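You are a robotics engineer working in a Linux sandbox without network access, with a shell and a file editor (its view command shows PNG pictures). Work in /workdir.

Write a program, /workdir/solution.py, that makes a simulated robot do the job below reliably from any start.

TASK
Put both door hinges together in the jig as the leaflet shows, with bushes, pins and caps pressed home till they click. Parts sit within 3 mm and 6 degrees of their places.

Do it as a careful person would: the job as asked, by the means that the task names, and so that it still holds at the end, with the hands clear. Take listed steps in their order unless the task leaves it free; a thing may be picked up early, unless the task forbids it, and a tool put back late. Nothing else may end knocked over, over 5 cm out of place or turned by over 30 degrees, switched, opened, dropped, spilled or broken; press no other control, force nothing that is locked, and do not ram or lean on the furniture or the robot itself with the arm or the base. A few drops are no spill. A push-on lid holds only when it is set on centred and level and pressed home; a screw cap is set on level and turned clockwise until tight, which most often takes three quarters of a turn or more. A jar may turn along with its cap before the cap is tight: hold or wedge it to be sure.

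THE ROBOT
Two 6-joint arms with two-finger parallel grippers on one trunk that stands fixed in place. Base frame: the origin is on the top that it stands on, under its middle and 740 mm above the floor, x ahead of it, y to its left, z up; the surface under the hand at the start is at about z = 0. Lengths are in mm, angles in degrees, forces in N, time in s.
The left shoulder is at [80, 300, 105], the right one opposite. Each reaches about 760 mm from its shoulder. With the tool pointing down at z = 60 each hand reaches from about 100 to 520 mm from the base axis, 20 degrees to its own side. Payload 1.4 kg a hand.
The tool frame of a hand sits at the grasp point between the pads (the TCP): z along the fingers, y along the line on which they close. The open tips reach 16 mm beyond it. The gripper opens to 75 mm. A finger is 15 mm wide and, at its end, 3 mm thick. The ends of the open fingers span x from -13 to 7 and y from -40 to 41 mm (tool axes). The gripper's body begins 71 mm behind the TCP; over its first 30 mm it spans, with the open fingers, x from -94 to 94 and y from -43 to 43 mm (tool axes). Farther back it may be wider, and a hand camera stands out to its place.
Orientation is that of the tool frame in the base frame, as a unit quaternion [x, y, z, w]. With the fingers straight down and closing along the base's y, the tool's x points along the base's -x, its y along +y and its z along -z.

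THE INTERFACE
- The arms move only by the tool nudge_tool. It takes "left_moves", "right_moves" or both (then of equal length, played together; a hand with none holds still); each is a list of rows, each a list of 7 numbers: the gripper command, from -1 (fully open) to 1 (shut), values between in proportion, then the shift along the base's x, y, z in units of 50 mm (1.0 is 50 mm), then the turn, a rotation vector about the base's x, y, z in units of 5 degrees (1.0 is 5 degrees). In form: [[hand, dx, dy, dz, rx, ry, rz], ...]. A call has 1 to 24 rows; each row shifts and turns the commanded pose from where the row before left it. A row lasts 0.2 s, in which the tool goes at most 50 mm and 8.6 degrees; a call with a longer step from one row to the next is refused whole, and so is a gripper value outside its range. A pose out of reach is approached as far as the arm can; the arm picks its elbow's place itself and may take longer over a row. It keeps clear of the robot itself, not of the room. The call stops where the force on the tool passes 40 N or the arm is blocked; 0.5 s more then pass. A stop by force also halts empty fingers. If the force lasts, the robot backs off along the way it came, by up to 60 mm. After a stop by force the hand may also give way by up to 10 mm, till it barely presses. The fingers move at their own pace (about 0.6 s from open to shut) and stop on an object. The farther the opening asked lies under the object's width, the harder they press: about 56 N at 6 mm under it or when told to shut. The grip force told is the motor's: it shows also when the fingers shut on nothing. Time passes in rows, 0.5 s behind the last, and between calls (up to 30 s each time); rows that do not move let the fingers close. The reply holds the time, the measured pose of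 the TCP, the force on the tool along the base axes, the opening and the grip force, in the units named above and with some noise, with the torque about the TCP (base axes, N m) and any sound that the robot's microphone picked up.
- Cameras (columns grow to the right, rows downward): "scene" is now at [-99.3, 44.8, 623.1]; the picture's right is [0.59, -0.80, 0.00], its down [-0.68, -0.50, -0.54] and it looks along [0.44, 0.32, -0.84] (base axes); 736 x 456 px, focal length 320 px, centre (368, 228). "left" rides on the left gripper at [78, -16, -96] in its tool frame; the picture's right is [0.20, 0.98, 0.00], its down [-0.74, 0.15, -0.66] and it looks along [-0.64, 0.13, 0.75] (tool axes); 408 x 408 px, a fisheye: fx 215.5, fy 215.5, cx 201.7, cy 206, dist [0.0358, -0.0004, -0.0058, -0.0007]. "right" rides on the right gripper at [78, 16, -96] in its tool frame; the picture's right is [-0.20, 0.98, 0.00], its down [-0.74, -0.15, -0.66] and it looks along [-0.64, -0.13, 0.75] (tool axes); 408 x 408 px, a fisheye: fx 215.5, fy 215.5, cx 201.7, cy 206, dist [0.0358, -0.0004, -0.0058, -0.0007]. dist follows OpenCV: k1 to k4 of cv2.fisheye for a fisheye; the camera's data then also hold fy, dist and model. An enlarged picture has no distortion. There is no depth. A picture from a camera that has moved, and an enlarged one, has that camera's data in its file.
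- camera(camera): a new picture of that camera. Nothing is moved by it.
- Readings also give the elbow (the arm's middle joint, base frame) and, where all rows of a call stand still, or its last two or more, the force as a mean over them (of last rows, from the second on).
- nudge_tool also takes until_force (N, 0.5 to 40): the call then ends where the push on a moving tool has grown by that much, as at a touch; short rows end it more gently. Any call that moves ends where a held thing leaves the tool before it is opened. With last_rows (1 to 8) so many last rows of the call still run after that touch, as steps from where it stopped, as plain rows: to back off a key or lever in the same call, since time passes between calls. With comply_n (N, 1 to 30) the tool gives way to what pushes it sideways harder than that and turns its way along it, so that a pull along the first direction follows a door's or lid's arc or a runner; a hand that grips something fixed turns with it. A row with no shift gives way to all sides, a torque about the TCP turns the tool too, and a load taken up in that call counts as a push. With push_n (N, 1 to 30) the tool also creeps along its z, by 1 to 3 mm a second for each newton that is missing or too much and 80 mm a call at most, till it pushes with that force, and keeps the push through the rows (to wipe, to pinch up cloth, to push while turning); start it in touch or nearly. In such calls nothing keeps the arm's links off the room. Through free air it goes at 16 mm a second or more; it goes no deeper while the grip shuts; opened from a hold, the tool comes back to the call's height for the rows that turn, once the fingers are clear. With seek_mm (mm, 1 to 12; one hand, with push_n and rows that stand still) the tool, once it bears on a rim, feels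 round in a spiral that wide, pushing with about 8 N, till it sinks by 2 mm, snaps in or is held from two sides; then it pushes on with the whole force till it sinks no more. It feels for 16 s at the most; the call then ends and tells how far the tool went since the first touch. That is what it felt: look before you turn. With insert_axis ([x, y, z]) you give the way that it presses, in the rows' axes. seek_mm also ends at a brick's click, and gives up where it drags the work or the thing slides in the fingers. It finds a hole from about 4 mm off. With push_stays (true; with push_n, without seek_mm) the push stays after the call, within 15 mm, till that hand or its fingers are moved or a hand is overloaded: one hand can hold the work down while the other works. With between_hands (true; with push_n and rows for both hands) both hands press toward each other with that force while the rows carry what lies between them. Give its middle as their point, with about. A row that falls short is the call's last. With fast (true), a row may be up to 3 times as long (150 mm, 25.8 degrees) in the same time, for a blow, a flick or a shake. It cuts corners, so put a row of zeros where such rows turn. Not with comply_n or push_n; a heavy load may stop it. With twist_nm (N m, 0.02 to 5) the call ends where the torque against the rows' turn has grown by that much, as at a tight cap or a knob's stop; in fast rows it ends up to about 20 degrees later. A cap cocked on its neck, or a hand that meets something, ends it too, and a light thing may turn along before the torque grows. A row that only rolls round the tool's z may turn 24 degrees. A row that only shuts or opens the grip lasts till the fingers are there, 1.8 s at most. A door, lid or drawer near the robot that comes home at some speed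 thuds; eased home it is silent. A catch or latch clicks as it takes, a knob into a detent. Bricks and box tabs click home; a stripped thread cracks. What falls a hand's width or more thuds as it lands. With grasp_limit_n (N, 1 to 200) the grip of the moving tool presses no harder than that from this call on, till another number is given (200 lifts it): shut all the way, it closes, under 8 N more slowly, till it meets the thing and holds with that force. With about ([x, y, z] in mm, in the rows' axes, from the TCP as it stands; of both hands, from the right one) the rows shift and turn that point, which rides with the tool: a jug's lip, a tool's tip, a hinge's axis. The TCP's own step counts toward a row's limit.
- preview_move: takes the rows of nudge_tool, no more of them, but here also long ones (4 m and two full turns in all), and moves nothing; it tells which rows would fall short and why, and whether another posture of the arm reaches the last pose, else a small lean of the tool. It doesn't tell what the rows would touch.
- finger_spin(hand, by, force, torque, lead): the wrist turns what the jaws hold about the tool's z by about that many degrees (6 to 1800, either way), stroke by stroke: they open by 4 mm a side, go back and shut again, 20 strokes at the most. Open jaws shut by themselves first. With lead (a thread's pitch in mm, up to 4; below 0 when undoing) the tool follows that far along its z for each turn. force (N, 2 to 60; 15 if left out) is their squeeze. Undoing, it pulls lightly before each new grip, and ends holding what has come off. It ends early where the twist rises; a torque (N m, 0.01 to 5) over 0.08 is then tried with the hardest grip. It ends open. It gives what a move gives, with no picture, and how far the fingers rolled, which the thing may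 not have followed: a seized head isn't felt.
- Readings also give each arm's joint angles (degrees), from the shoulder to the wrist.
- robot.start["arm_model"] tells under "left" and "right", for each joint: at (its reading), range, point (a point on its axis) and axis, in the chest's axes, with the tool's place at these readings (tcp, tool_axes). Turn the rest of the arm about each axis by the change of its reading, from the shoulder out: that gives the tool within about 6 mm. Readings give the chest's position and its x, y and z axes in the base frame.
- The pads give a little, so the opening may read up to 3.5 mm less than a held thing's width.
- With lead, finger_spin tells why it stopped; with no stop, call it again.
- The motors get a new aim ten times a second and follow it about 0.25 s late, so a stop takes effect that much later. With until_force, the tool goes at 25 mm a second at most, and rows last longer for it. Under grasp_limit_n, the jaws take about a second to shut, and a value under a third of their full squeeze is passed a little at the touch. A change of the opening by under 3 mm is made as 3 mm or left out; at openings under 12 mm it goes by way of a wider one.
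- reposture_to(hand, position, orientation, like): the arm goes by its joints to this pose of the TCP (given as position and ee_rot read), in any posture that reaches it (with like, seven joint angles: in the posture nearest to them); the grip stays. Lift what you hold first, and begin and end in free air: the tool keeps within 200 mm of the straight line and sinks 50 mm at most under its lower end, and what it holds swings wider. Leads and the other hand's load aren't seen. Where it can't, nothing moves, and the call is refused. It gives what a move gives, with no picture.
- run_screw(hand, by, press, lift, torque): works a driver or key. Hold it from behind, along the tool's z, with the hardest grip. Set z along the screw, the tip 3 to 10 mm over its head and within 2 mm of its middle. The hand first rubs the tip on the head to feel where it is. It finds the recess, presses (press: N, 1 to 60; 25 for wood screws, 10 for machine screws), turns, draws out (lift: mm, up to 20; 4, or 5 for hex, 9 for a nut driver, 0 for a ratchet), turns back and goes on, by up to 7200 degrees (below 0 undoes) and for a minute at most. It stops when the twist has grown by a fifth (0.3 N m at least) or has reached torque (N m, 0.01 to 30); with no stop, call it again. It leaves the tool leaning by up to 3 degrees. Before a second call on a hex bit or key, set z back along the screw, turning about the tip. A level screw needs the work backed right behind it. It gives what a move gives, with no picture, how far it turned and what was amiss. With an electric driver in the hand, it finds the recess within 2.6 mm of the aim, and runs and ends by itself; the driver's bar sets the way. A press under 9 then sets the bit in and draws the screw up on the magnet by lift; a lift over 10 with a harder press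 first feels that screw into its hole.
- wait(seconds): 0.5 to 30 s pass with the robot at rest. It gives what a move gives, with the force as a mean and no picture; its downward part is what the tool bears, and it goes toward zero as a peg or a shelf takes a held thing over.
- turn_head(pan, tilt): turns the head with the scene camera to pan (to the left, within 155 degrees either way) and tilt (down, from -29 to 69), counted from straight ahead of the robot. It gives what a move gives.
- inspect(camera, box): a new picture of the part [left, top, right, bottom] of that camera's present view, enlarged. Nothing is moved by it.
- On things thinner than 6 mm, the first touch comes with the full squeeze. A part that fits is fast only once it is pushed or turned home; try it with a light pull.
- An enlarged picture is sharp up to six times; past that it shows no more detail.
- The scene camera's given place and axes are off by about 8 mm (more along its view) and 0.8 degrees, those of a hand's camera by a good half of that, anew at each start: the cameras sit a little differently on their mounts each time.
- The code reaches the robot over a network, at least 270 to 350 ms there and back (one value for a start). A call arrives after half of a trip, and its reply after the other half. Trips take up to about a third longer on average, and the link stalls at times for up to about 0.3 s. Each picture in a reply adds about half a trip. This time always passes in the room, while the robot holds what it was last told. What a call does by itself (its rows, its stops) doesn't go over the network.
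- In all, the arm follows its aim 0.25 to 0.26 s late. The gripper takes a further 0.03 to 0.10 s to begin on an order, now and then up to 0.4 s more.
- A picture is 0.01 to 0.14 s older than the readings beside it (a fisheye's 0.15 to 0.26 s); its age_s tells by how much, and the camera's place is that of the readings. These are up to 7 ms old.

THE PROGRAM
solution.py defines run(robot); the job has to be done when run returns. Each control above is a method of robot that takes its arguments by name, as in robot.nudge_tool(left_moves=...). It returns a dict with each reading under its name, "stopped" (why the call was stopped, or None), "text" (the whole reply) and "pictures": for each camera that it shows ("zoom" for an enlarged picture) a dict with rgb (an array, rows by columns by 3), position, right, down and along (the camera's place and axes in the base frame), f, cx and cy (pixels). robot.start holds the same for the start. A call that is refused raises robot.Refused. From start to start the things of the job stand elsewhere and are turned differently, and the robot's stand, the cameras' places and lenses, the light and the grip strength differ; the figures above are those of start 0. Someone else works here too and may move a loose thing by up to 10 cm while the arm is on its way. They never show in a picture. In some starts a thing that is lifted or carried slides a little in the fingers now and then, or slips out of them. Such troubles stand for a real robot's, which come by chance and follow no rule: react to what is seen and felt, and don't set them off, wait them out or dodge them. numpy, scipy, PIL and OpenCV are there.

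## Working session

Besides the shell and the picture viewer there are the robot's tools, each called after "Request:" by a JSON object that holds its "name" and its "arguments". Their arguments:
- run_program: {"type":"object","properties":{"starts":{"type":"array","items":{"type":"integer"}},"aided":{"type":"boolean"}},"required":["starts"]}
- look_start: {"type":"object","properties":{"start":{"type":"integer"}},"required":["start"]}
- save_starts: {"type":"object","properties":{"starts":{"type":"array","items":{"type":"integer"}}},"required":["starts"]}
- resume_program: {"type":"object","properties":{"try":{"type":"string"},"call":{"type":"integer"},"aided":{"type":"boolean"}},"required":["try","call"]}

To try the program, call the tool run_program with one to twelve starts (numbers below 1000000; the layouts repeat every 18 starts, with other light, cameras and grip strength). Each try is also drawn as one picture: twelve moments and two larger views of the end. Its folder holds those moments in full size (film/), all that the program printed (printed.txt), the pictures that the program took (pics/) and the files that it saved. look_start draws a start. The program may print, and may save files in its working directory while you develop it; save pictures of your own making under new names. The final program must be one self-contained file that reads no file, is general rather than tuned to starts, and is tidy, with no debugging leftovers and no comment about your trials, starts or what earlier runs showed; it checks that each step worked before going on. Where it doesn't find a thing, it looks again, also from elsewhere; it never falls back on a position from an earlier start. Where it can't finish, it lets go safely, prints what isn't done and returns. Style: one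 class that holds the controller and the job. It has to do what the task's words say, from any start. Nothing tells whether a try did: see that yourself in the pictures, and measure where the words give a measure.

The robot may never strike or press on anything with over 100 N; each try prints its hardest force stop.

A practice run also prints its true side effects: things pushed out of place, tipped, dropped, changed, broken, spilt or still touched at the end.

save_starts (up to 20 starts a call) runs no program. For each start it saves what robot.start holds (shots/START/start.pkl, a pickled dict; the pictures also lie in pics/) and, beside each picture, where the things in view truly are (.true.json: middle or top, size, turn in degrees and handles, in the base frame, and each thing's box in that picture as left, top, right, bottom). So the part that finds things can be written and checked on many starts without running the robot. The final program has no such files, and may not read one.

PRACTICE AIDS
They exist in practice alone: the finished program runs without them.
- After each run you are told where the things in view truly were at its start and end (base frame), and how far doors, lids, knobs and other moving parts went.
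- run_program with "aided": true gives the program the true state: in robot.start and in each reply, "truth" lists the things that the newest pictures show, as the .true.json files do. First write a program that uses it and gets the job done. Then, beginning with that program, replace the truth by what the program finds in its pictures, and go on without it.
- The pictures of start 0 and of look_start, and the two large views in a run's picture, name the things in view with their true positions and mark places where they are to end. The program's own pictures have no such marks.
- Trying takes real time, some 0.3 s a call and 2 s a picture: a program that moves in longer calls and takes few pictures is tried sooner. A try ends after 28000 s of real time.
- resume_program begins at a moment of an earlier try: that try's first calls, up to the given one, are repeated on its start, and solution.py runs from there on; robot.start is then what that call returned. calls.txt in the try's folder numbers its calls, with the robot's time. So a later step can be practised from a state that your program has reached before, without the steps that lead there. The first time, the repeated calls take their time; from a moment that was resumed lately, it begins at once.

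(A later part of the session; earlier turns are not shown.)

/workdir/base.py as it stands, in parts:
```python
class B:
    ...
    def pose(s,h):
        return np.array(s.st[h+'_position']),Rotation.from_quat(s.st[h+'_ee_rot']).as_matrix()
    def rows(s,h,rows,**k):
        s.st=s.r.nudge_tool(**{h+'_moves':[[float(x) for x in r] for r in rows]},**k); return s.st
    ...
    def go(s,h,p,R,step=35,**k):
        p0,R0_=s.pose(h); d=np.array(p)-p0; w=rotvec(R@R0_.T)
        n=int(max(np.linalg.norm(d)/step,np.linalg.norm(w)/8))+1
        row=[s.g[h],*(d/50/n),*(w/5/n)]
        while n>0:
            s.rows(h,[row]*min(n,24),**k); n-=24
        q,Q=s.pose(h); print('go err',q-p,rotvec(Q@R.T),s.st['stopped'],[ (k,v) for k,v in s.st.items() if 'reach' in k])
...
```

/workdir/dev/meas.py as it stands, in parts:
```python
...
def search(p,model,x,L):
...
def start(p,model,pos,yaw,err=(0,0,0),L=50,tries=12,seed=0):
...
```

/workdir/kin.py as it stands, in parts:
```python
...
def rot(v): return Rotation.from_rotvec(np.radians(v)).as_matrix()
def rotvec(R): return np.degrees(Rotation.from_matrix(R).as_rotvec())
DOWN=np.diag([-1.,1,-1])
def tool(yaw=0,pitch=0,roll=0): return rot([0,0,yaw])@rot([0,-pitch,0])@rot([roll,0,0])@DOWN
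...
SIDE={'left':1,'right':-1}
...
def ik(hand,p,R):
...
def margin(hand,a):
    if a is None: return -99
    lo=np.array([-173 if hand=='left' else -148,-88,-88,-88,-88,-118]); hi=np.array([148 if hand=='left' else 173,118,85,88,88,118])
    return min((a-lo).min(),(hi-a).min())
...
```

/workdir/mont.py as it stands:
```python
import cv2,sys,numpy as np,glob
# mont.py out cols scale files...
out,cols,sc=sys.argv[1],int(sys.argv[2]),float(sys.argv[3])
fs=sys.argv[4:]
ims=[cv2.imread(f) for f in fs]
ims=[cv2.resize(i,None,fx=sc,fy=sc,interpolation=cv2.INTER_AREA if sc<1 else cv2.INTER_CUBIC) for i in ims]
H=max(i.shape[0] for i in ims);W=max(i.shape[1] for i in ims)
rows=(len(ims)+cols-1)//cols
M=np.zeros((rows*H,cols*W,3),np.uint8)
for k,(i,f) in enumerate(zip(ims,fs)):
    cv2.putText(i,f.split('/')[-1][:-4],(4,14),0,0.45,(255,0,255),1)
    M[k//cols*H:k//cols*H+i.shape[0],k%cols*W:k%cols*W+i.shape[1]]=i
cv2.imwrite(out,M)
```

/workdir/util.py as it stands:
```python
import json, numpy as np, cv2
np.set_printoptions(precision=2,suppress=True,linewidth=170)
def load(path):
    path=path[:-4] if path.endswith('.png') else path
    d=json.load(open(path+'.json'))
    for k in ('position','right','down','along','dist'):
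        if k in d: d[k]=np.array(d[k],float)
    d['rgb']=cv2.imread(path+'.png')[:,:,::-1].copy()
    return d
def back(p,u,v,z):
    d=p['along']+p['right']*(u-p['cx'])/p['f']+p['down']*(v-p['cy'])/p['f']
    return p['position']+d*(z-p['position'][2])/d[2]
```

View /workdir/view/a.png

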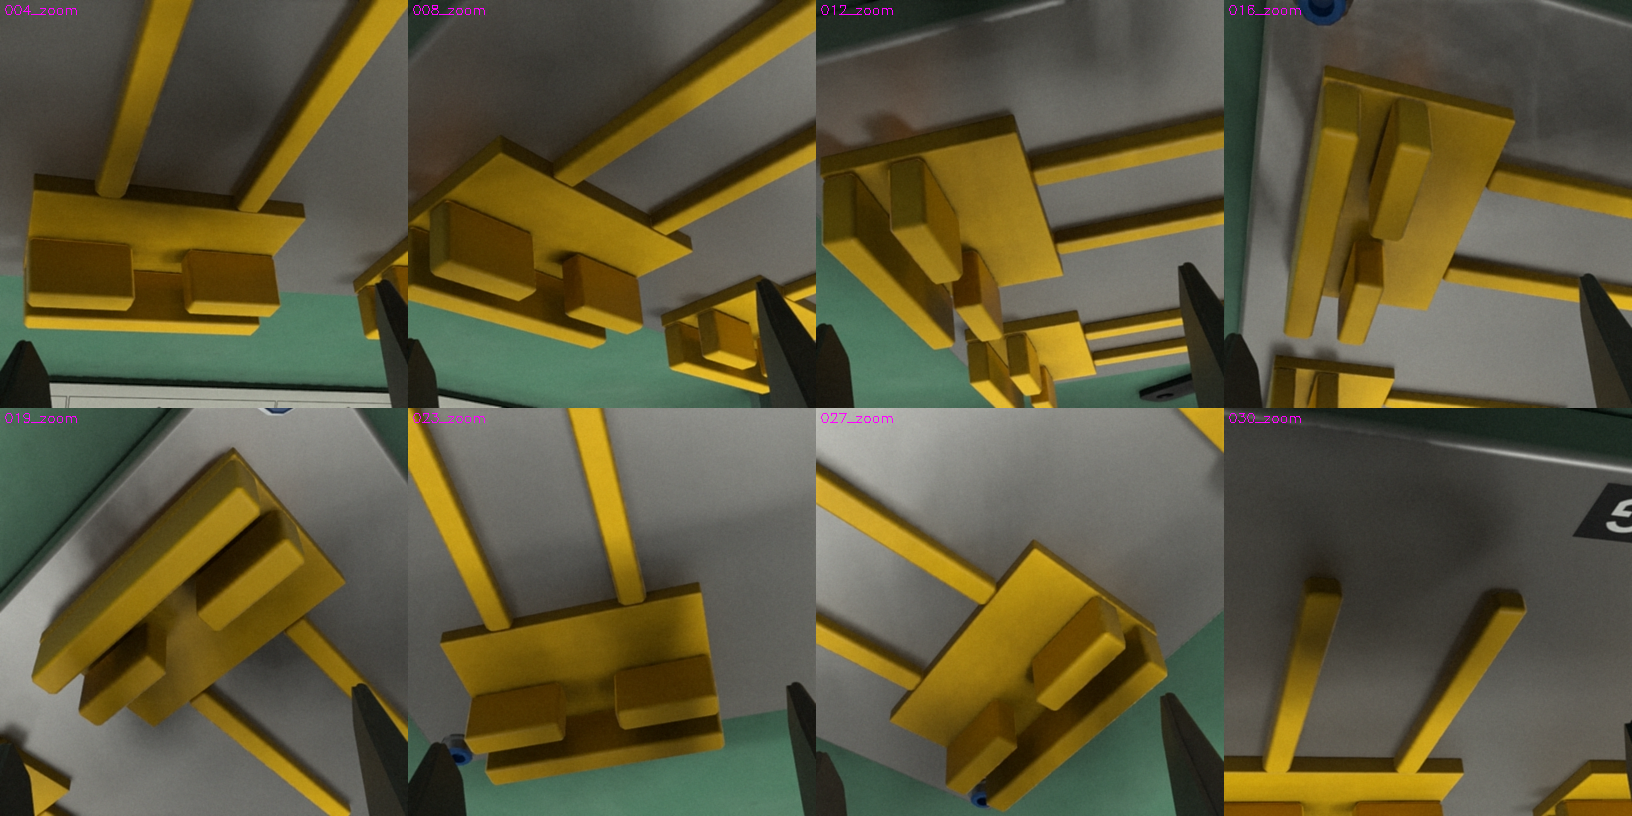

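```bash
cd /workdir; f=(runs/010_start1/pics/*zoom.png); python3 mont.py view/a.png 5 0.8 ${f[@]}; ls runs/010_start1/pics/*.png | tail -9;  g=(runs/010_start1/pics/*left.png); h=(runs/010_start1/pics/*scene.png); python3 mont.py view/b.png 3 0.7 ${g[@]:1} ${h[@]:1}
```

```text
runs/010_start1/pics/055_zoom.png
runs/010_start1/pics/061_left.png
runs/010_start1/pics/064_left.png
runs/010_start1/pics/067_scene.png
runs/010_start1/pics/069_scene.png
runs/010_start1/pics/071_scene.png
runs/010_start1/pics/073_scene.png
runs/010_start1/pics/075_scene.png
runs/010_start1/pics/077_scene.png
```

View /workdir/view/a.png

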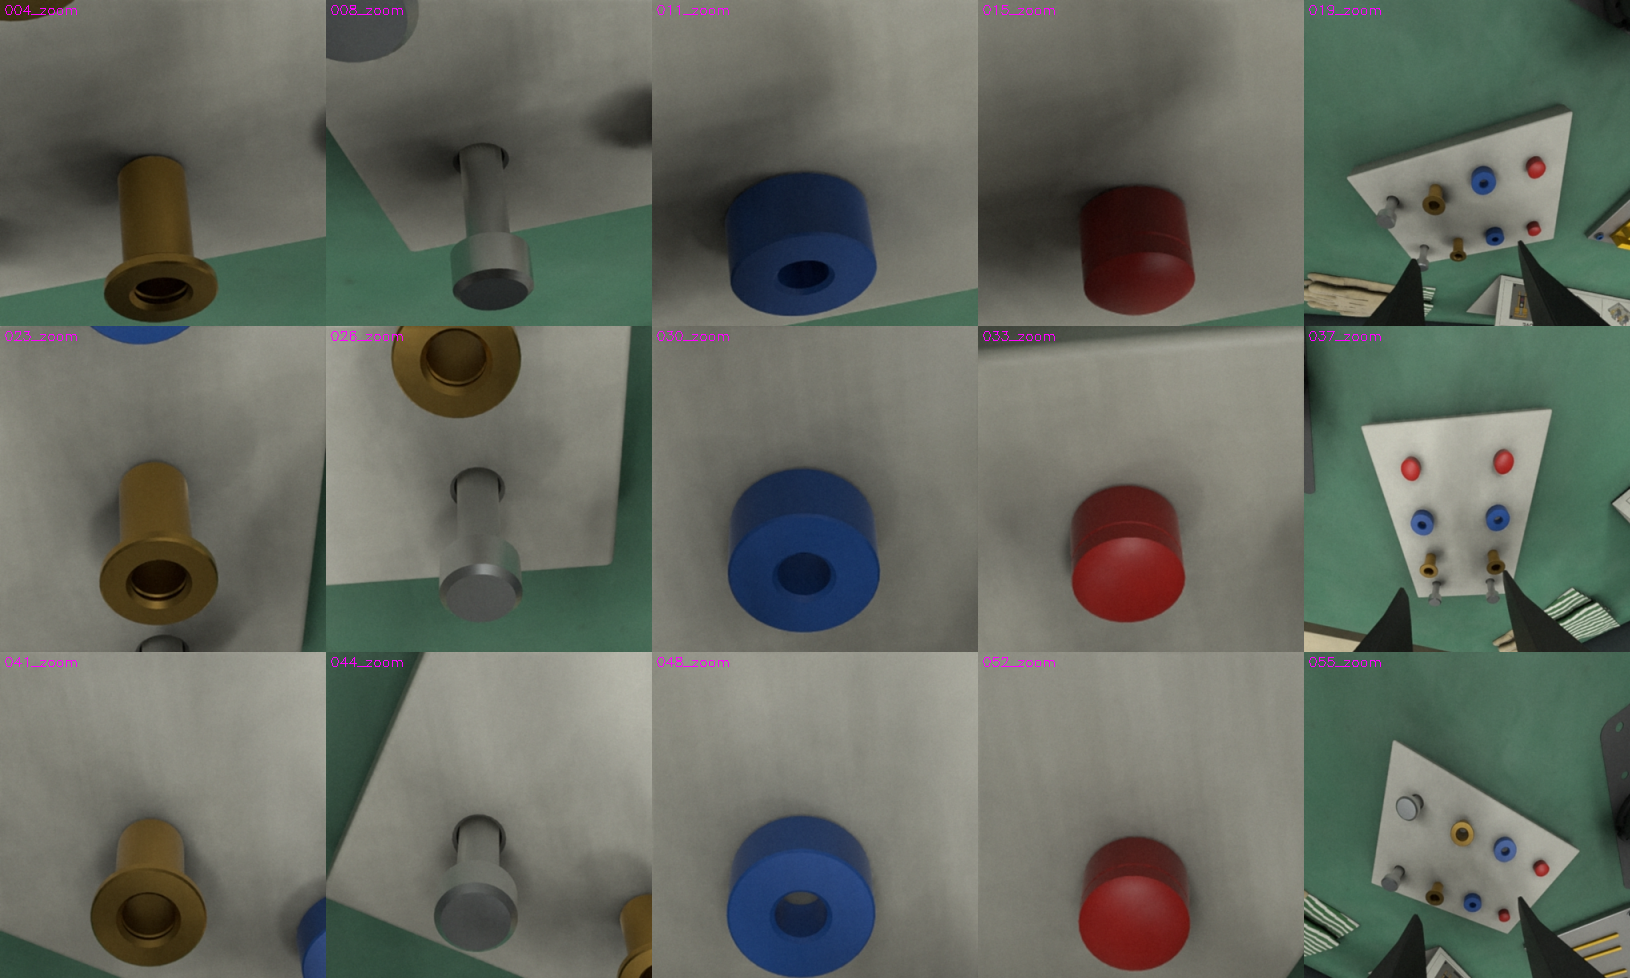

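View /workdir/view/b.png

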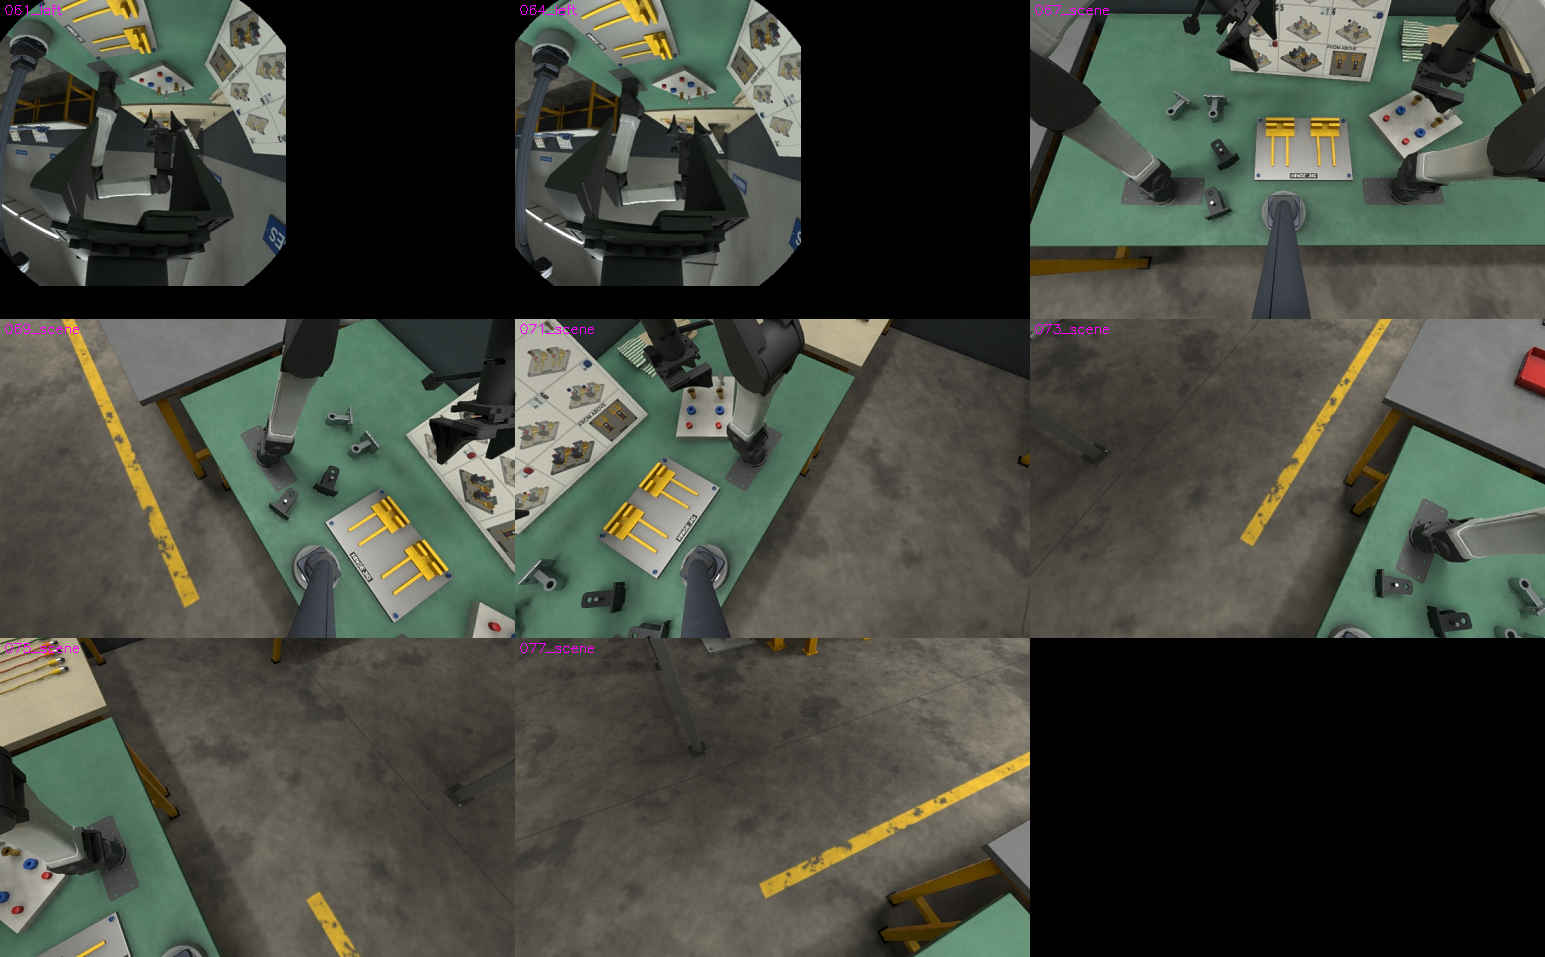

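```bash
cd /workdir; cat > dev/layouts.py <<'E'
import sys; sys.path.insert(0,'/workdir')
from util import *
import pickle,json
from kin import *
def rect(p,z,res=3,x=(-400,700),y=(-850,850)):
    X,Y=np.meshgrid(np.arange(*x,res),np.arange(*y,res),indexing='ij')
    d=np.stack([X,Y,0*X+z],-1)-p['position']; zz=np.maximum(d@p['along'],1)
    return cv2.remap(p['rgb'],(p['cx']-.5+p['f']*(d@p['right'])/zz).astype('f4'),(p['cy']-.5+p['f']*(d@p['down'])/zz).astype('f4'),cv2.INTER_LINEAR)
out={}
tiles=[]
for s in range(18):
    d=pickle.load(open(f'shots/{s}/start.pkl','rb')); p=d['pictures']['scene']
    im=rect(p,18).astype('f4'); y=(np.minimum(im[...,0],im[...,1])-im[...,2])/(im.max(2)+10); m=(y>.4).astype('f4')
    T=np.zeros((101,101),'f4'); u,v=np.meshgrid(np.arange(-50,51)*3.,np.arange(-50,51)*3.,indexing='ij')
    best=(0,)
    for a in range(0,360,3):
        c,sn=np.cos(np.radians(a)),np.sin(np.radians(a)); X=np.abs(np.abs(c*u+sn*v)-60);Y=-sn*u+c*v
        T=((X<38)&(Y>30)&(Y<77))|((X>15)&(X<24)&(Y>-55)&(Y<30))
        K=np.where(T,1,np.where((np.abs(c*u+sn*v)<125)&(np.abs(Y)<90),-.5,0)).astype('f4')
        r=cv2.matchTemplate(m,K,cv2.TM_CCORR); i,j=np.unravel_index(r.argmax(),r.shape)
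        if r.max()>best[0]: best=(r.max(),-400+(i+50)*3,-850+(j+50)*3,a)
    th={}
    for c in('scene','left','right'):
        for t in json.load(open(f'shots/{s}/pics/000_{c}.true.json'))['things']: th[(t['name'],tuple(t['centre']))]=t
    out[s]=dict(jig=best[1:],things=list(th.values()))
    R=rot([0,0,best[3]]); o=np.array([best[1],best[2],0])
    def pol(P): return ' '.join('%s r%3.0f a%4.0f'%(h[0],np.hypot(P[0]-60,P[1]-300*g),np.degrees(np.arctan2(P[1]-300*g,P[0]-60))) for h,g in SIDE.items() if np.hypot(P[0]-60,P[1]-300*g)<600)
    print(s,best,'| knuckles',[pol(o+R@[c,16,0]) for c in(-60,60)],'| forkstart',[pol(o+R@[c,-50,0]) for c in (-60,60)])
    print('     ',[(t['name'][0],pol(t['centre'])) for t in th.values() if t['name'].endswith('leaf')], [(t['name'],t['centre'],t['yaw']) for t in th.values() if t['name']=='leaflet'])
pickle.dump(out,open('dev/layouts.pkl','wb'))
E
python3 dev/layouts.py
```

```text
0 (np.float32(426.0), np.int64(218), np.int64(287), 87) | knuckles ['l r156 a -27 r r546 a  75', 'l r153 a  18'] | forkstart ['l r218 a -20 r r563 a  69', 'l r216 a  12']
      [('b', 'l r180 a -83 r r422 a  87'), ('f', 'l r341 a -33 r r504 a  55'), ('b', 'l r353 a -78 r r266 a  73'), ('f', 'l r418 a -47 r r408 a  46')] []
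1 (np.float32(889.9999), np.int64(176), np.int64(-40), 270) | knuckles ['l r310 a -65 r r346 a  68', 'l r421 a -72 r r240 a  57'] | forkstart ['l r288 a -77 r r327 a  78', 'l r405 a -81 r r211 a  72']
      [('b', 'l r251 a -26 r r541 a  65'), ('f', 'l r142 a-104 r r463 a  94'), ('b', 'l r229 a  -1'), ('f', 'l r171 a -57 r r465 a  79')] [('leaflet', [510.0, -56.0, 133.0], -95.0)]
2 (np.float32(512.5), np.int64(236), np.int64(293), 87) | knuckles ['l r170 a -23 r r556 a  74', 'l r172 a  18'] | forkstart ['l r233 a -17 r r575 a  67', 'l r235 a  12']
      [('b', 'l r241 a -69 r r386 a  77'), ('f', 'l r385 a -29 r r532 a  51'), ('b', 'l r375 a -73 r r265 a  65'), ('f', 'l r395 a -43 r r438 a  49')] []
3 (np.float32(909.4999), np.int64(143), np.int64(-199), 315) | knuckles ['l r448 a -83 r r163 a  71', 'l r547 a -76 r r154 a  27'] | forkstart ['l r492 a -89 r r108 a  87', 'l r584 a -81 r r 93 a  14']
      [('b', 'l r282 a -76 r r334 a  78'), ('f', 'l r483 a-111 r r229 a 139'), ('b', 'l r167 a -96 r r434 a  92'), ('f', 'l r425 a-125 r r347 a 134')] [('leaflet', [341.0, 90.0, 133.0], -37.0)]
4 (np.float32(900.49994), np.int64(191), np.int64(-154), 267) | knuckles ['l r422 a -69 r r254 a  54', 'l r534 a -74 r r167 a  31'] | forkstart ['l r400 a -78 r r225 a  68', 'l r517 a -81 r r118 a  49']
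      [('b', 'l r389 a -52 r r382 a  51'), ('f', 'l r227 a -79 r r380 a  83'), ('b', 'l r292 a -35 r r495 a  61'), ('f', 'l r137 a -51 r r502 a  80')] [('leaflet', [532.0, -132.0, 133.0], -99.0)]
5 (np.float32(543.5), np.int64(242), np.int64(302), 87) | knuckles ['l r173 a -19 r r567 a  73', 'l r180 a  20'] | forkstart ['l r237 a -15 r r586 a  67', 'l r242 a  14']
      [('b', 'l r249 a -60 r r405 a  72'), ('f', 'l r387 a -34 r r500 a  50'), ('b', 'l r332 a -73 r r298 a  71'), ('f', 'l r415 a -50 r r390 a  47')] []
6 (np.float32(992.5), np.int64(209), np.int64(-184), 315) | knuckles ['l r446 a -75 r r207 a  55', 'l r554 a -69 r r220 a  23'] | forkstart ['l r482 a -82 r r142 a  60', 'l r583 a -74 r r161 a  14']
      [('b', 'l r284 a -64 r r367 a  70'), ('f', 'l r374 a -87 r r227 a  85'), ('b', 'l r169 a -99 r r434 a  93'), ('f', 'l r446 a-109 r r229 a 129')] [('leaflet', [523.0, -7.0, 133.0], -39.0)]
7 (np.float32(483.5), np.int64(206), np.int64(311), 90) | knuckles ['l r139 a -21 r r566 a  77', 'l r148 a  29'] | forkstart ['l r202 a -14 r r585 a  70', 'l r208 a  20']
      [('b', 'l r253 a -72 r r369 a  78'), ('f', 'l r349 a -43 r r443 a  55'), ('b', 'l r403 a -70 r r259 a  58'), ('f', 'l r413 a -55 r r353 a  48')] []
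8 (np.float32(885.0), np.int64(113), np.int64(-199), 273) | knuckles ['l r443 a -81 r r175 a  68', 'l r563 a -83 r r 83 a  30'] | forkstart ['l r442 a -90 r r158 a  90', 'l r562 a -89 r r 39 a  81']
      [('b', 'l r363 a -54 r r375 a  55'), ('f', 'l r330 a -73 r r299 a  72'), ('b', 'l r280 a -47 r r439 a  64'), ('f', 'l r203 a -77 r r405 a  84')] [('leaflet', [486.0, -148.0, 133.0], -83.0)]
9 (np.float32(458.0), np.int64(224), np.int64(302), 87) | knuckles ['l r156 a -22 r r562 a  75', 'l r164 a  23'] | forkstart ['l r219 a -16 r r579 a  69', 'l r225 a  15']
      [('b', 'l r221 a -85 r r381 a  87'), ('f', 'l r361 a -32 r r510 a  53'), ('b', 'l r290 a -61 r r372 a  68'), ('f', 'l r401 a -45 r r426 a  48')] []
10 (np.float32(886.9999), np.int64(161), np.int64(-187), 315) | knuckles ['l r439 a -81 r r181 a  67', 'l r541 a -73 r r175 a  28'] | forkstart ['l r480 a -87 r r122 a  79', 'l r575 a -79 r r114 a  18']
      [('b', 'l r272 a -79 r r337 a  81'), ('f', 'l r427 a-110 r r245 a 126'), ('b', 'l r160 a -86 r r440 a  89'), ('f', 'l r356 a-125 r r372 a 124')] [('leaflet', [420.0, 4.0, 133.0], -47.0)]
11 (np.float32(813.49994), np.int64(218), np.int64(296), 87) | knuckles ['l r153 a -24 r r555 a  75', 'l r156 a  21'] | forkstart ['l r215 a -18 r r571 a  69', 'l r218 a  14']
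      [('b', 'l r226 a -60 r r421 a  74'), ('f', 'l r332 a -35 r r492 a  56'), ('b', 'l r338 a -83 r r269 a  81'), ('f', 'l r428 a -50 r r388 a  45')] [('leaflet', [-155.0, 385.0, 133.0], 91.0)]
12 (np.float32(876.49994), np.int64(122), np.int64(185), 273) | knuckles ['l r 92 a -36 r r551 a  82', 'l r192 a -65 r r434 a  79'] | forkstart ['l r 58 a -81 r r542 a  89', 'l r178 a -85 r r423 a  88']
      [('b', 'l r234 a  29'), ('f', 'l r160 a 120'), ('b', 'l r269 a  51'), ('f', 'l r151 a  59')] [('leaflet', [477.0, 322.0, 133.0], -97.0)]
13 (np.float32(584.99994), np.int64(239), np.int64(-253), 90) | knuckles ['r r164 a  -5', 'l r519 a -72 r r195 a  33'] | forkstart ['r r229 a  -3', 'l r544 a -65 r r253 a  25']
      [('b', 'r r178 a -82'), ('f', 'r r323 a -14'), ('b', 'r r224 a -46'), ('f', 'r r310 a -58')] []
14 (np.float32(524.0), np.int64(224), np.int64(302), 93) | knuckles ['l r162 a -21 r r562 a  74', 'l r157 a  23'] | forkstart ['l r224 a -14 r r586 a  68', 'l r220 a  17']
      [('b', 'l r209 a -85 r r393 a  87'), ('f', 'l r325 a -39 r r468 a  57'), ('b', 'l r341 a -82 r r266 a  80'), ('f', 'l r424 a -45 r r424 a  45')] []
15 (np.float32(905.4999), np.int64(179), np.int64(-151), 267) | knuckles ['l r416 a -71 r r250 a  56', 'l r528 a -76 r r159 a  34'] | forkstart ['l r395 a -79 r r224 a  71', 'l r513 a -83 r r113 a  54']
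      [('b', 'l r329 a -50 r r407 a  59'), ('f', 'l r261 a -81 r r345 a  83'), ('b', 'l r169 a -39 r r511 a  75'), ('f', 'l r174 a -76 r r433 a  84')] []
16 (np.float32(546.99994), np.int64(215), np.int64(311), 93) | knuckles ['l r151 a -19 r r568 a  76', 'l r153 a  27'] | forkstart ['l r213 a -13 r r592 a  69', 'l r215 a  20']
      [('b', 'l r184 a -83 r r418 a  87'), ('f', 'l r336 a -32 r r507 a  56'), ('b', 'l r376 a -72 r r271 a  64'), ('f', 'l r434 a -45 r r423 a  44')] []
17 (np.float32(933.99994), np.int64(233), np.int64(-181), 315) | knuckles ['l r450 a -72 r r224 a  51', 'l r560 a -66 r r243 a  21'] | forkstart ['l r483 a -79 r r158 a  53', 'l r587 a -72 r r185 a  13']
      [('b', 'l r361 a -81 r r251 a  77'), ('f', 'l r478 a -97 r r139 a 115'), ('b', 'l r200 a -62 r r435 a  77'), ('f', 'l r393 a-109 r r265 a 120')] [('leaflet', [514.0, 8.0, 133.0], -42.0)]
```

```bash
cd /workdir; python3 - <<'E'
import cv2,numpy as np
ims=[]
for s,(u,v) in ((8,(450,270)),(12,(350,225)),(3,(420,200)),(4,(430,260))):
    im=cv2.imread(f'shots/{s}/pics/000_scene.png')
    import pickle
    im=pickle.load(open(f'shots/{s}/start.pkl','rb'))['pictures']['scene']['rgb'][:,:,::-1]
    ims.append(cv2.resize((255*(im[v-75:v+75,u-100:u+100]/255.)**.7).astype('u1'),None,fx=3.5,fy=3.5,interpolation=cv2.INTER_CUBIC))
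cv2.imwrite('view/a.png',np.vstack([np.hstack(ims[:2]),np.hstack(ims[2:])]))
E
```

```text
(no output)
```

View /workdir/view/a.png

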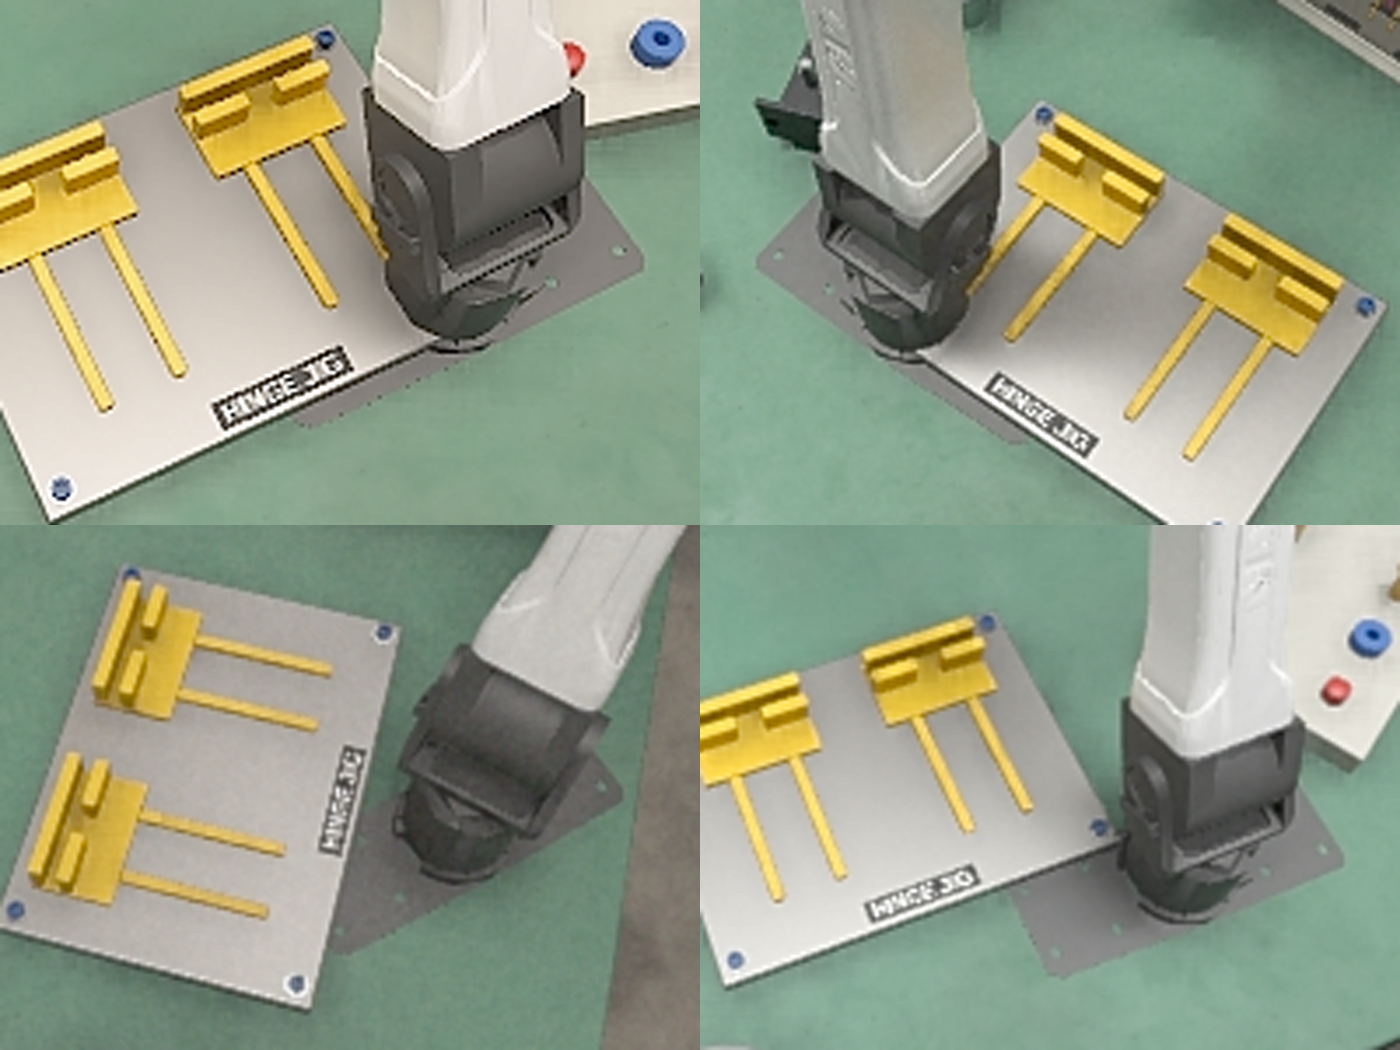

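```bash
cd /workdir; cat kin.py base.py > solution.py; cat >> solution.py <<'E'
import pickle,re
np.set_printoptions(precision=2,suppress=True,linewidth=170)
def run(robot):
    b=B(robot); h='right'
    rng=np.random.default_rng(0); out=[]
    def prev(poses):
        p0,R0_=b.pose(h); rows=[]
        for p,R in poses:
            rows.append([float(x) for x in [g,*((p-p0)/50),*(rotvec(R@R0_.T)/5)]]); p0,R0_=p,R
        t=robot.preview_move(right_moves=rows)['text']
        out.append((g,poses,t))
    b.go(h,[360,-300,100],tool(0))
    for g in (0.2,-1):
      b.g[h]=g; b.rows(h,[[g,0,0,0,0,0,0]]*4)
      for k in range(220 if g>0 else 80):
        while True:
            z=rng.uniform(20,130); yaw=rng.uniform(-115,115); pitch=rng.choice([0,rng.uniform(-45,30)]); roll=rng.choice([0,0,rng.uniform(-25,25)])
            R=tool(yaw,pitch,roll)
            poses=[(np.array([60+r,-300,z]),R) for r in np.linspace(250,20,24)]
            if min(margin(h,ik(h,*q)) for q in poses[:12])>1: break
        prev(poses)
    for t in out[:8]: print(t[2])
    g=0.2; b.g[h]=g; b.go(h,[200,-200,100],tool(35))
    n=0
    while n<250:
        z=rng.uniform(20,140); a=rng.uniform(-150,40); yaw=rng.uniform(-115,115); pitch=rng.choice([0,rng.uniform(-35,45)])
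        T=np.array([rng.uniform(-170,40),0,z]); d=np.array([np.cos(np.radians(a)),np.sin(np.radians(a)),0])
        S=T+d*230; az=np.degrees(np.arctan2(S[1]+300,S[0]-60)); R=tool(az+yaw,pitch)
        if not 200<np.hypot(S[1]+300,S[0]-60)<430: continue
        poses=[(np.array([60+230*np.cos(x),-300+230*np.sin(x),100]),tool(np.degrees(x))) for x in np.radians(np.linspace(35,az,3))]
        if 50<az: continue
        poses+=[(T+d*r,R) for r in np.linspace(230,-60,21)]
        if min(margin(h,ik(h,*q)) for q in poses[:16])<1: continue
        prev(poses); n+=1
    b.go(h,[200,-400,100],tool(-35)); b.go(h,[0,-520,100],tool(-100)); b.go(h,[0,-520,100],tool(-100))
    pickle.dump(out,open('prev.pkl','wb'))
E
```

```text
(no output)
```

Request:
{"name": "run_program", "arguments": {"starts": [13]}}

```text
start 13: the program ran to its end; ended at 183 s after 557 calls; force stops 0; side effects: none; picture: runs/011_start13/film.png
truly, at the start (base frame, mm): body leaf middle [85.0, -476.0, 22.0], turned 111.0 degrees; forked door leaf middle [374.0, -377.0, 33.0], turned 61.0 degrees; stop roller middle [282.0, 28.0, 28.0], turned -88.0 degrees; body leaf middle [215.0, -462.0, 22.0], turned 94.0 degrees; forked door leaf middle [224.0, -563.0, 33.0], turned 76.0 degrees; stop roller middle [203.0, 25.0, 28.0], turned -88.0 degrees; hinge bush middle [281.0, 78.0, 36.0], turned -88.0 degrees; hinge pin middle [279.0, 128.0, 32.0], turned -88.0 degrees; roller cap middle [284.0, -22.0, 29.0], turned -88.0 degrees; hinge bush middle [201.0, 75.0, 36.0], turned -88.0 degrees; hinge pin middle [199.0, 125.0, 32.0], turned -88.0 degrees; roller cap middle [204.0, -25.0, 29.0], turned -88.0 degrees; hinge parts board middle [242.0, 52.0, 15.0], turned 92.0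 degrees
truly, at the end (base frame, mm): body leaf middle [85.0, -476.0, 22.0], turned 111.0 degrees; forked door leaf middle [374.0, -377.0, 33.0], turned 61.0 degrees; stop roller middle [282.0, 28.0, 28.0], turned -88.0 degrees; body leaf middle [215.0, -462.0, 22.0], turned 94.0 degrees; forked door leaf middle [224.0, -563.0, 33.0], turned 76.0 degrees; stop roller middle [203.0, 25.0, 28.0], turned -88.0 degrees; hinge bush middle [281.0, 78.0, 36.0], turned -88.0 degrees; hinge pin middle [279.0, 128.0, 32.0], turned -88.0 degrees; roller cap middle [284.0, -22.0, 29.0], turned -88.0 degrees; hinge bush middle [201.0, 75.0, 36.0], turned -88.0 degrees; hinge pin middle [199.0, 125.0, 32.0], turned -88.0 degrees; roller cap middle [204.0, -25.0, 29.0], turned -88.0 degrees; leaflet middle [-154.0, -294.0, 133.0], turned 89.0 degrees; hinge parts board middle [242.0, 52.0, 15.0], turned 92.0 degrees
go err [ 1.5  1.6 -0.9] [ 0.34  0.34 -0.34] None []
right hand would fall short: row 17, 18, 19, 20, 21, 22, 23, 24 (row 17: the arm would meet the robot's body; short by 4.0 mm and 0.0 degrees; no clear posture reaches the last pose from here)
right hand would fall short: row 19, 20, 21, 22, 23, 24 (row 19: the arm would meet the robot's body; short by 12.0 mm and 0.0 degrees; no clear posture reaches the last pose from here)
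right hand would fall short: row 16, 17, 18, 19, 20, 21, 22, 23, 24 (row 16: the arm would meet the robot's body; short by 9.0 mm and 0.0 degrees; no clear posture reaches the last pose from here)
right hand would fall short: row 15, 16, 17, 18, 19, 20, 21, 22, 23, 24 (row 15: the arm would meet the robot's body; short by 4.0 mm and 0.0 degrees; no clear posture reaches the last pose from here)
right hand would fall short: row 16, 17, 18, 19, 20, 21, 22, 23, 24 (row 16: the arm would meet the robot's body; short by 9.0 mm and 0.0 degrees; no clear posture reaches the last pose from here)
right hand would fall short: row 13, 14, 15, 16, 17, 18, 19, 20, 21, 22, 23, 24 (row 13: the arm would meet the robot's body; short by 7.0 mm and 0.0 degrees; no clear posture reaches the last pose from here)
right hand would fall short: row 18, 19, 20, 21, 22, 23, 24 (row 18: the arm would meet the robot's body; short by 11.0 mm and 0.0 degrees; no clear posture reaches the last pose from here)
right hand would fall short: row 18, 19, 20, 21, 22, 23, 24 (row 18: the arm would meet the robot's body; short by 9.0 mm and 0.0 degrees; no clear posture reaches the last pose from here)
go err [2.8 1.6 0.5] [ 0.97 -0.41  0.17] None []
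go err [-5.2  0.6 -1.6] [0.13 1.16 0.56] None []
go err [3.4 1.3 0.4] [-0.06  0.25 -0.14] None []
go err [ 0.3 -0.8  0.3] [-0.06  0.25 -0.55] None []
```

```bash
cd /workdir; ls runs/011_start13; cat > dev/prev.py <<'E'
import sys; sys.path.insert(0,'/workdir')
from kin import *
import pickle,re
np.set_printoptions(precision=0,suppress=True,linewidth=170)
D=pickle.load(open('runs/011_start13/prev.pkl','rb'))
B=[]
for n,(g,poses,t) in enumerate(D):
    m=re.search(r"\(row (\d+): ([^;]*); short by ([\d.]+) mm and ([\d.]+)",t)
    if not m: B.append((n,g,None,poses)); continue
    i=int(m[1])-1
    if 'meet' not in m[2] or i<(1 if n<300 else 4) or float(m[4])>1: B.append((n,g,'other '+m[2]+m[1],poses)); continue
    p,R=poses[i]; d=poses[i-1][0]-p; p=p+d/np.linalg.norm(d)*float(m[3])
    B.append((n,g,(p,R),poses))
if __name__=='__main__':
    import collections
    print(collections.Counter(b[2][:30] if isinstance(b[2],str) else b[2] is None for b in B))
    rows=[]
    for n,g,b,poses in B[:300]:
        if isinstance(b,tuple):
            p,R=b; e=Rotation.from_matrix(R@DOWN.T).as_euler('ZYX',degrees=True)
            rows.append((g,e[0],-e[1],e[2],p[2],p[0]-60))
    rows=np.array(rows)
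    r=rows[(abs(rows[:,2])<.1)&(abs(rows[:,3])<.1)]
    print(r[np.argsort(r[:,1])][:,[0,1,4,5]].T)
    r=rows[(rows[:,2]<-10)&(abs(rows[:,3])<.1)]
    print(r[np.argsort(r[:,1])][:,[0,1,2,4,5]].T)
E
python3 dev/prev.py
```

```text
calls.txt
film
film.png
pics
prev.pkl
printed.txt
solution.py
Counter({False: 523, 'other joint 4 at its end (1 is': 20, 'other joint 6 at its end (1 is': 6, 'other joint 4, 6 at its end (1': 1})
[[   0.   -1.    0.    0.    0.   -1.    0.    0.   -1.    0.    0.   -1.    0.    0.    0.    0.    0.    0.    0.    0.   -1.    0.    0.    0.    0.    0.   -1.
    -1.    0.   -1.   -1.   -1.    0.    0.    0.    0.    0.    0.    0.    0.   -1.   -1.   -1.    0.    0.    0.    0.    0.   -1.    0.   -1.    0.    0.   -1.
     0.    0.    0.   -1.    0.    0.    0.    0.    0.    0.    0.    0.    0.   -1.   -1.    0.    0.   -1.   -1.    0.   -1.    0.    0.    0.    0.   -1.    0.
     0.    0.    0.    0.    0.   -1.    0.   -1.    0.    0.    0.    0.    0.    0.    0.]
 [-115. -114. -111. -108. -105.  -99.  -98.  -98.  -91.  -87.  -84.  -80.  -77.  -75.  -74.  -70.  -69.  -63.  -63.  -61.  -60.  -60.  -58.  -55.  -54.  -53.  -51.
   -51.  -48.  -47.  -45.  -45.  -42.  -31.  -28.  -28.  -22.  -16.  -16.  -16.  -14.  -13.  -10.   -9.   -8.   -7.   -6.   -6.   -4.    3.    4.    6.    6.   10.
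    11.   12.   12.   12.   12.   13.   15.   17.   20.   22.   25.   26.   29.   35.   36.   37.   38.   41.   43.   49.   49.   50.   51.   58.   64.   70.   74.
    75.   79.   81.   84.   86.   88.   89.   90.   91.   94.   95.   98.   98.  101.  114.]
 [  57.   97.  105.   88.   27.   79.   63.   44.   84.  105.   63.   95.   22.   56.  114.   24.   94.   78.  118.   22.   61.  107.   56.   34.  129.   90.  116.
    56.  114.   37.  105.   30.  116.   21.   66.   28.   57.   94.   58.   42.   96.   53.   29.   77.  107.   40.  122.   61.  106.   86.   38.   41.  101.  111.
    73.  124.  104.   72.   84.   94.   62.   53.  108.  103.   43.   66.   43.   76.   25.   93.   23.  122.   22.  101.   94.   54.   21.   75.  112.   52.  105.
    21.   98.   34.   39.   29.   61.   47.   86.  110.  109.   56.   51.   89.   42.   58.]
 [ 119.  125.   97.  104.  116.  123.  107.  111.  119.   90.  106.  115.  111.  109.   90.  110.   95.   99.   89.  105.  119.   90.  105.  104.   86.   94.  102.
   109.   88.  105.   99.  101.   87.   88.   87.   95.   88.   81.  110.  125.   71.  124.  145.  115.   78.  148.   77.  135.   88.  122.  162.  162.  111.   98.
   142.   85.  105.  140.  125.  112.  150.  155.   95.   99.  156.  138.  152.  115.  144.   89.  138.   97.  125.   90.  104.  102.  117.   98.   88.  129.   89.
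   106.   89.  109.  109.  109.  126.  109.  118.   88.   89.  108.  111.   98.  114.  119.]]
[[  -1.   -1.    0.    0.    0.    0.    0.    0.   -1.    0.   -1.    0.    0.    0.   -1.    0.    0.    0.   -1.    0.    0.    0.    0.    0.   -1.   -1.    0.
    -1.   -1.   -1.    0.    0.   -1.   -1.    0.    0.    0.   -1.    0.    0.    0.   -1.    0.]
 [-114. -109. -103.  -96.  -95.  -72.  -71.  -69.  -67.  -66.  -64.  -33.  -27.  -21.   -7.   27.   30.   37.   41.   48.   52.   56.   57.   62.   66.   66.   67.
    69.   71.   77.   78.   82.   83.   90.   91.   99.  100.  101.  101.  101.  106.  111.  112.]
 [ -14.  -29.  -25.  -19.  -11.  -38.  -36.  -38.  -15.  -14.  -39.  -11.  -27.  -22.  -17.  -25.  -22.  -11.  -24.  -28.  -24.  -25.  -38.  -15.  -23.  -40.  -31.
   -25.  -20.  -33.  -23.  -35.  -32.  -20.  -32.  -30.  -16.  -15.  -43.  -19.  -40.  -34.  -14.]
 [  34.   81.  102.  100.   76.   24.   87.   65.   93.   61.   26.   82.   60.   69.   53.   34.   20.   85.   67.   62.   34.   77.   40.   95.   92.   83.   86.
    75.   35.   74.   90.  104.   47.   20.   89.   42.   82.  101.   50.   61.   86.   21.   66.]
 [ 144.  132.   94.   90.   99.   71.   85.   85.  108.   98.   82.   85.   70.   74.  103.  114.  125.   91.   94.   91.  109.   85.   95.   86.  105.  102.   85.
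   108.  114.  110.   88.   88.  118.  122.   95.  103.   98.  115.  102.  106.  104.  142.  116.]]
```

```bash
cd /workdir; cat > dev/prevfit.py <<'E'
from prev import *
from scipy.optimize import least_squares
np.set_printoptions(precision=1,suppress=True,linewidth=170)
data=[(n,g,*b) for n,g,b,_ in B if isinstance(b,tuple)]
P=np.array([d[2] for d in data]);Rs=np.array([d[3] for d in data]);G=np.array([(1-d[1])/2*37.5 for d in data]);N=np.array([d[0] for d in data])
A=np.array([ik('right',p,R) for p,R in zip(P,Rs)])
R1=np.array([rot([0,0,a[0]]) for a in A]); base=np.array([60,-300,105.])
S=base+R1@[20,0,0]; U=np.array([r@rot([0,a[1],0])@[0,0,1] for r,a in zip(R1,A)]); V=np.array([r@rot([0,a[1],0])@[1,0,0] for r,a in zip(R1,A)])
Rw=np.array([r@rot([0,a[1]+a[2]+a[3],0]) for r,a in zip(R1,A)]); W=P-Rs@[44,0,166.3]
def seg(X,a,b):
    d=b-a; t=np.clip(((X-a[:,None])*d[:,None]).sum(2)/(d*d).sum(1)[:,None],0,1); return np.linalg.norm(X-a[:,None]-t[...,None]*d[:,None],axis=2)
# x,|y|,z,r, moves with finger
H0=np.array([[0,2,12,6],[0,8,-25,10],[-2,14,-60,12],[-80,14,-66,12],[-35,8,-25,10],[-10,35,-88,14],[-70,35,-88,14],[-44,0,-125,32]],float); mv=np.array([1,1,1,1,1,0,0,0])
x0=np.r_[H0.ravel(), 78,16,-96,16, 30,0,-110,8, 0,0,40,38, -74,0,0,38, -20,0,0,34,  42,70, 52,0,0, 34,0, 30,0,-160,600, 45,30]
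def dist(x):
    H=x[:32].reshape(-1,4); pts=[];rad=[]
    for h,m in zip(H,mv):
        for s in(-1,1):
            q=np.tile(h[:3]*[1,s,1],(len(P),1)); q[:,1]+=s*m*G; pts.append(P+np.einsum('nij,nj->ni',Rs,q)); rad.append(h[3])
    for h in x[32:40].reshape(-1,4): pts.append(P+Rs@h[:3]); rad.append(h[3])
    for h in x[40:52].reshape(-1,4): pts.append(W+Rw@h[:3]); rad.append(h[3])
    X=np.stack(pts,1); rad=np.array(rad); o=x[52:]; one=np.ones((len(P),1))
    sc=S+R1@[o[3],0,o[4]]
    d=[seg(X,one*[60,-300,0],one*[60,-300,o[1]])-o[0],seg(X,sc-R1@[0,10,0],sc+R1@[0,10,0])-o[2],seg(X,S+V*o[6],S+U*264+V*o[6])-o[5],seg(X,one*[o[8],0,0],one*[o[9],0,o[10]])-o[7],seg(X,one*[0,0,-20],one*[0,0,o[12]-20])-o[11]]
    return np.stack(d,1)-rad
def res(x): return np.r_[dist(x).reshape(len(P),-1).min(1),(x-x0)*.4]
print(res(x0)[:len(P)].std(),res(x0)[:len(P)].mean())
x=least_squares(res,x0,loss='soft_l1',f_scale=3).x
r=res(x)[:len(P)]; print('base',r[N<300].std(),np.percentile(r[N<300],[0,5,50,95,100]),'mast',r[N>=300].std(),np.percentile(r[N>=300],[0,5,50,95,100]))
print(x[:52].reshape(-1,4),x[52:])
import collections
d=dist(x); print(sorted(collections.Counter(divmod(int(i),d.shape[2]) for i in d.reshape(len(P),-1).argmin(1)).items()))
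E
cd dev; sed -i "s#'runs/#'/workdir/runs/#" prev.py; python3 prevfit.py
```

```text
11.879235308139114 4.362963285214244
base 3.361248614639527 [-9.7 -5.2  0.   6.4 12.5] mast 3.5379134269606882 [-8.2 -4.7 -0.   5.4 32.8]
[[   0.    -0.6    9.2    7.3]
 [  10.6   10.6  -29.3    0.8]
 [   1.5   14.   -63.2   13.6]
 [ -79.9   14.8  -72.3   21.3]
 [ -34.7    6.3  -18.     7.2]
 [  -5.6   30.2  -85.    15.7]
 [ -67.8   36.6  -85.    16.5]
 [ -44.    -0.  -125.    32. ]
 [  87.3   20.2 -112.3   14.9]
 [  28.6    2.2 -111.1    5.2]
 [  -0.     0.    40.    38. ]
 [ -74.    -0.    -0.    38. ]
 [ -20.    -0.     0.    34. ]] [  40.6   70.    42.5    3.9    4.1   54.8  -17.6   17.5   51.6 -206.   596.5   61.9   34.2]
[((0, 0), 1), ((1, 0), 16), ((1, 1), 12), ((1, 2), 26), ((1, 3), 17), ((1, 4), 36), ((1, 5), 29), ((1, 6), 6), ((1, 7), 4), ((1, 8), 8), ((1, 9), 3), ((1, 10), 12), ((1, 11), 8), ((1, 12), 1), ((1, 13), 2), ((1, 16), 31), ((1, 17), 1), ((2, 10), 1), ((2, 16), 67), ((3, 0), 7), ((3, 1), 58), ((3, 5), 8), ((3, 6), 3), ((3, 7), 37), ((3, 9), 14), ((3, 13), 3), ((3, 16), 45), ((4, 0), 10), ((4, 1), 51), ((4, 7), 1), ((4, 9), 5)]
```

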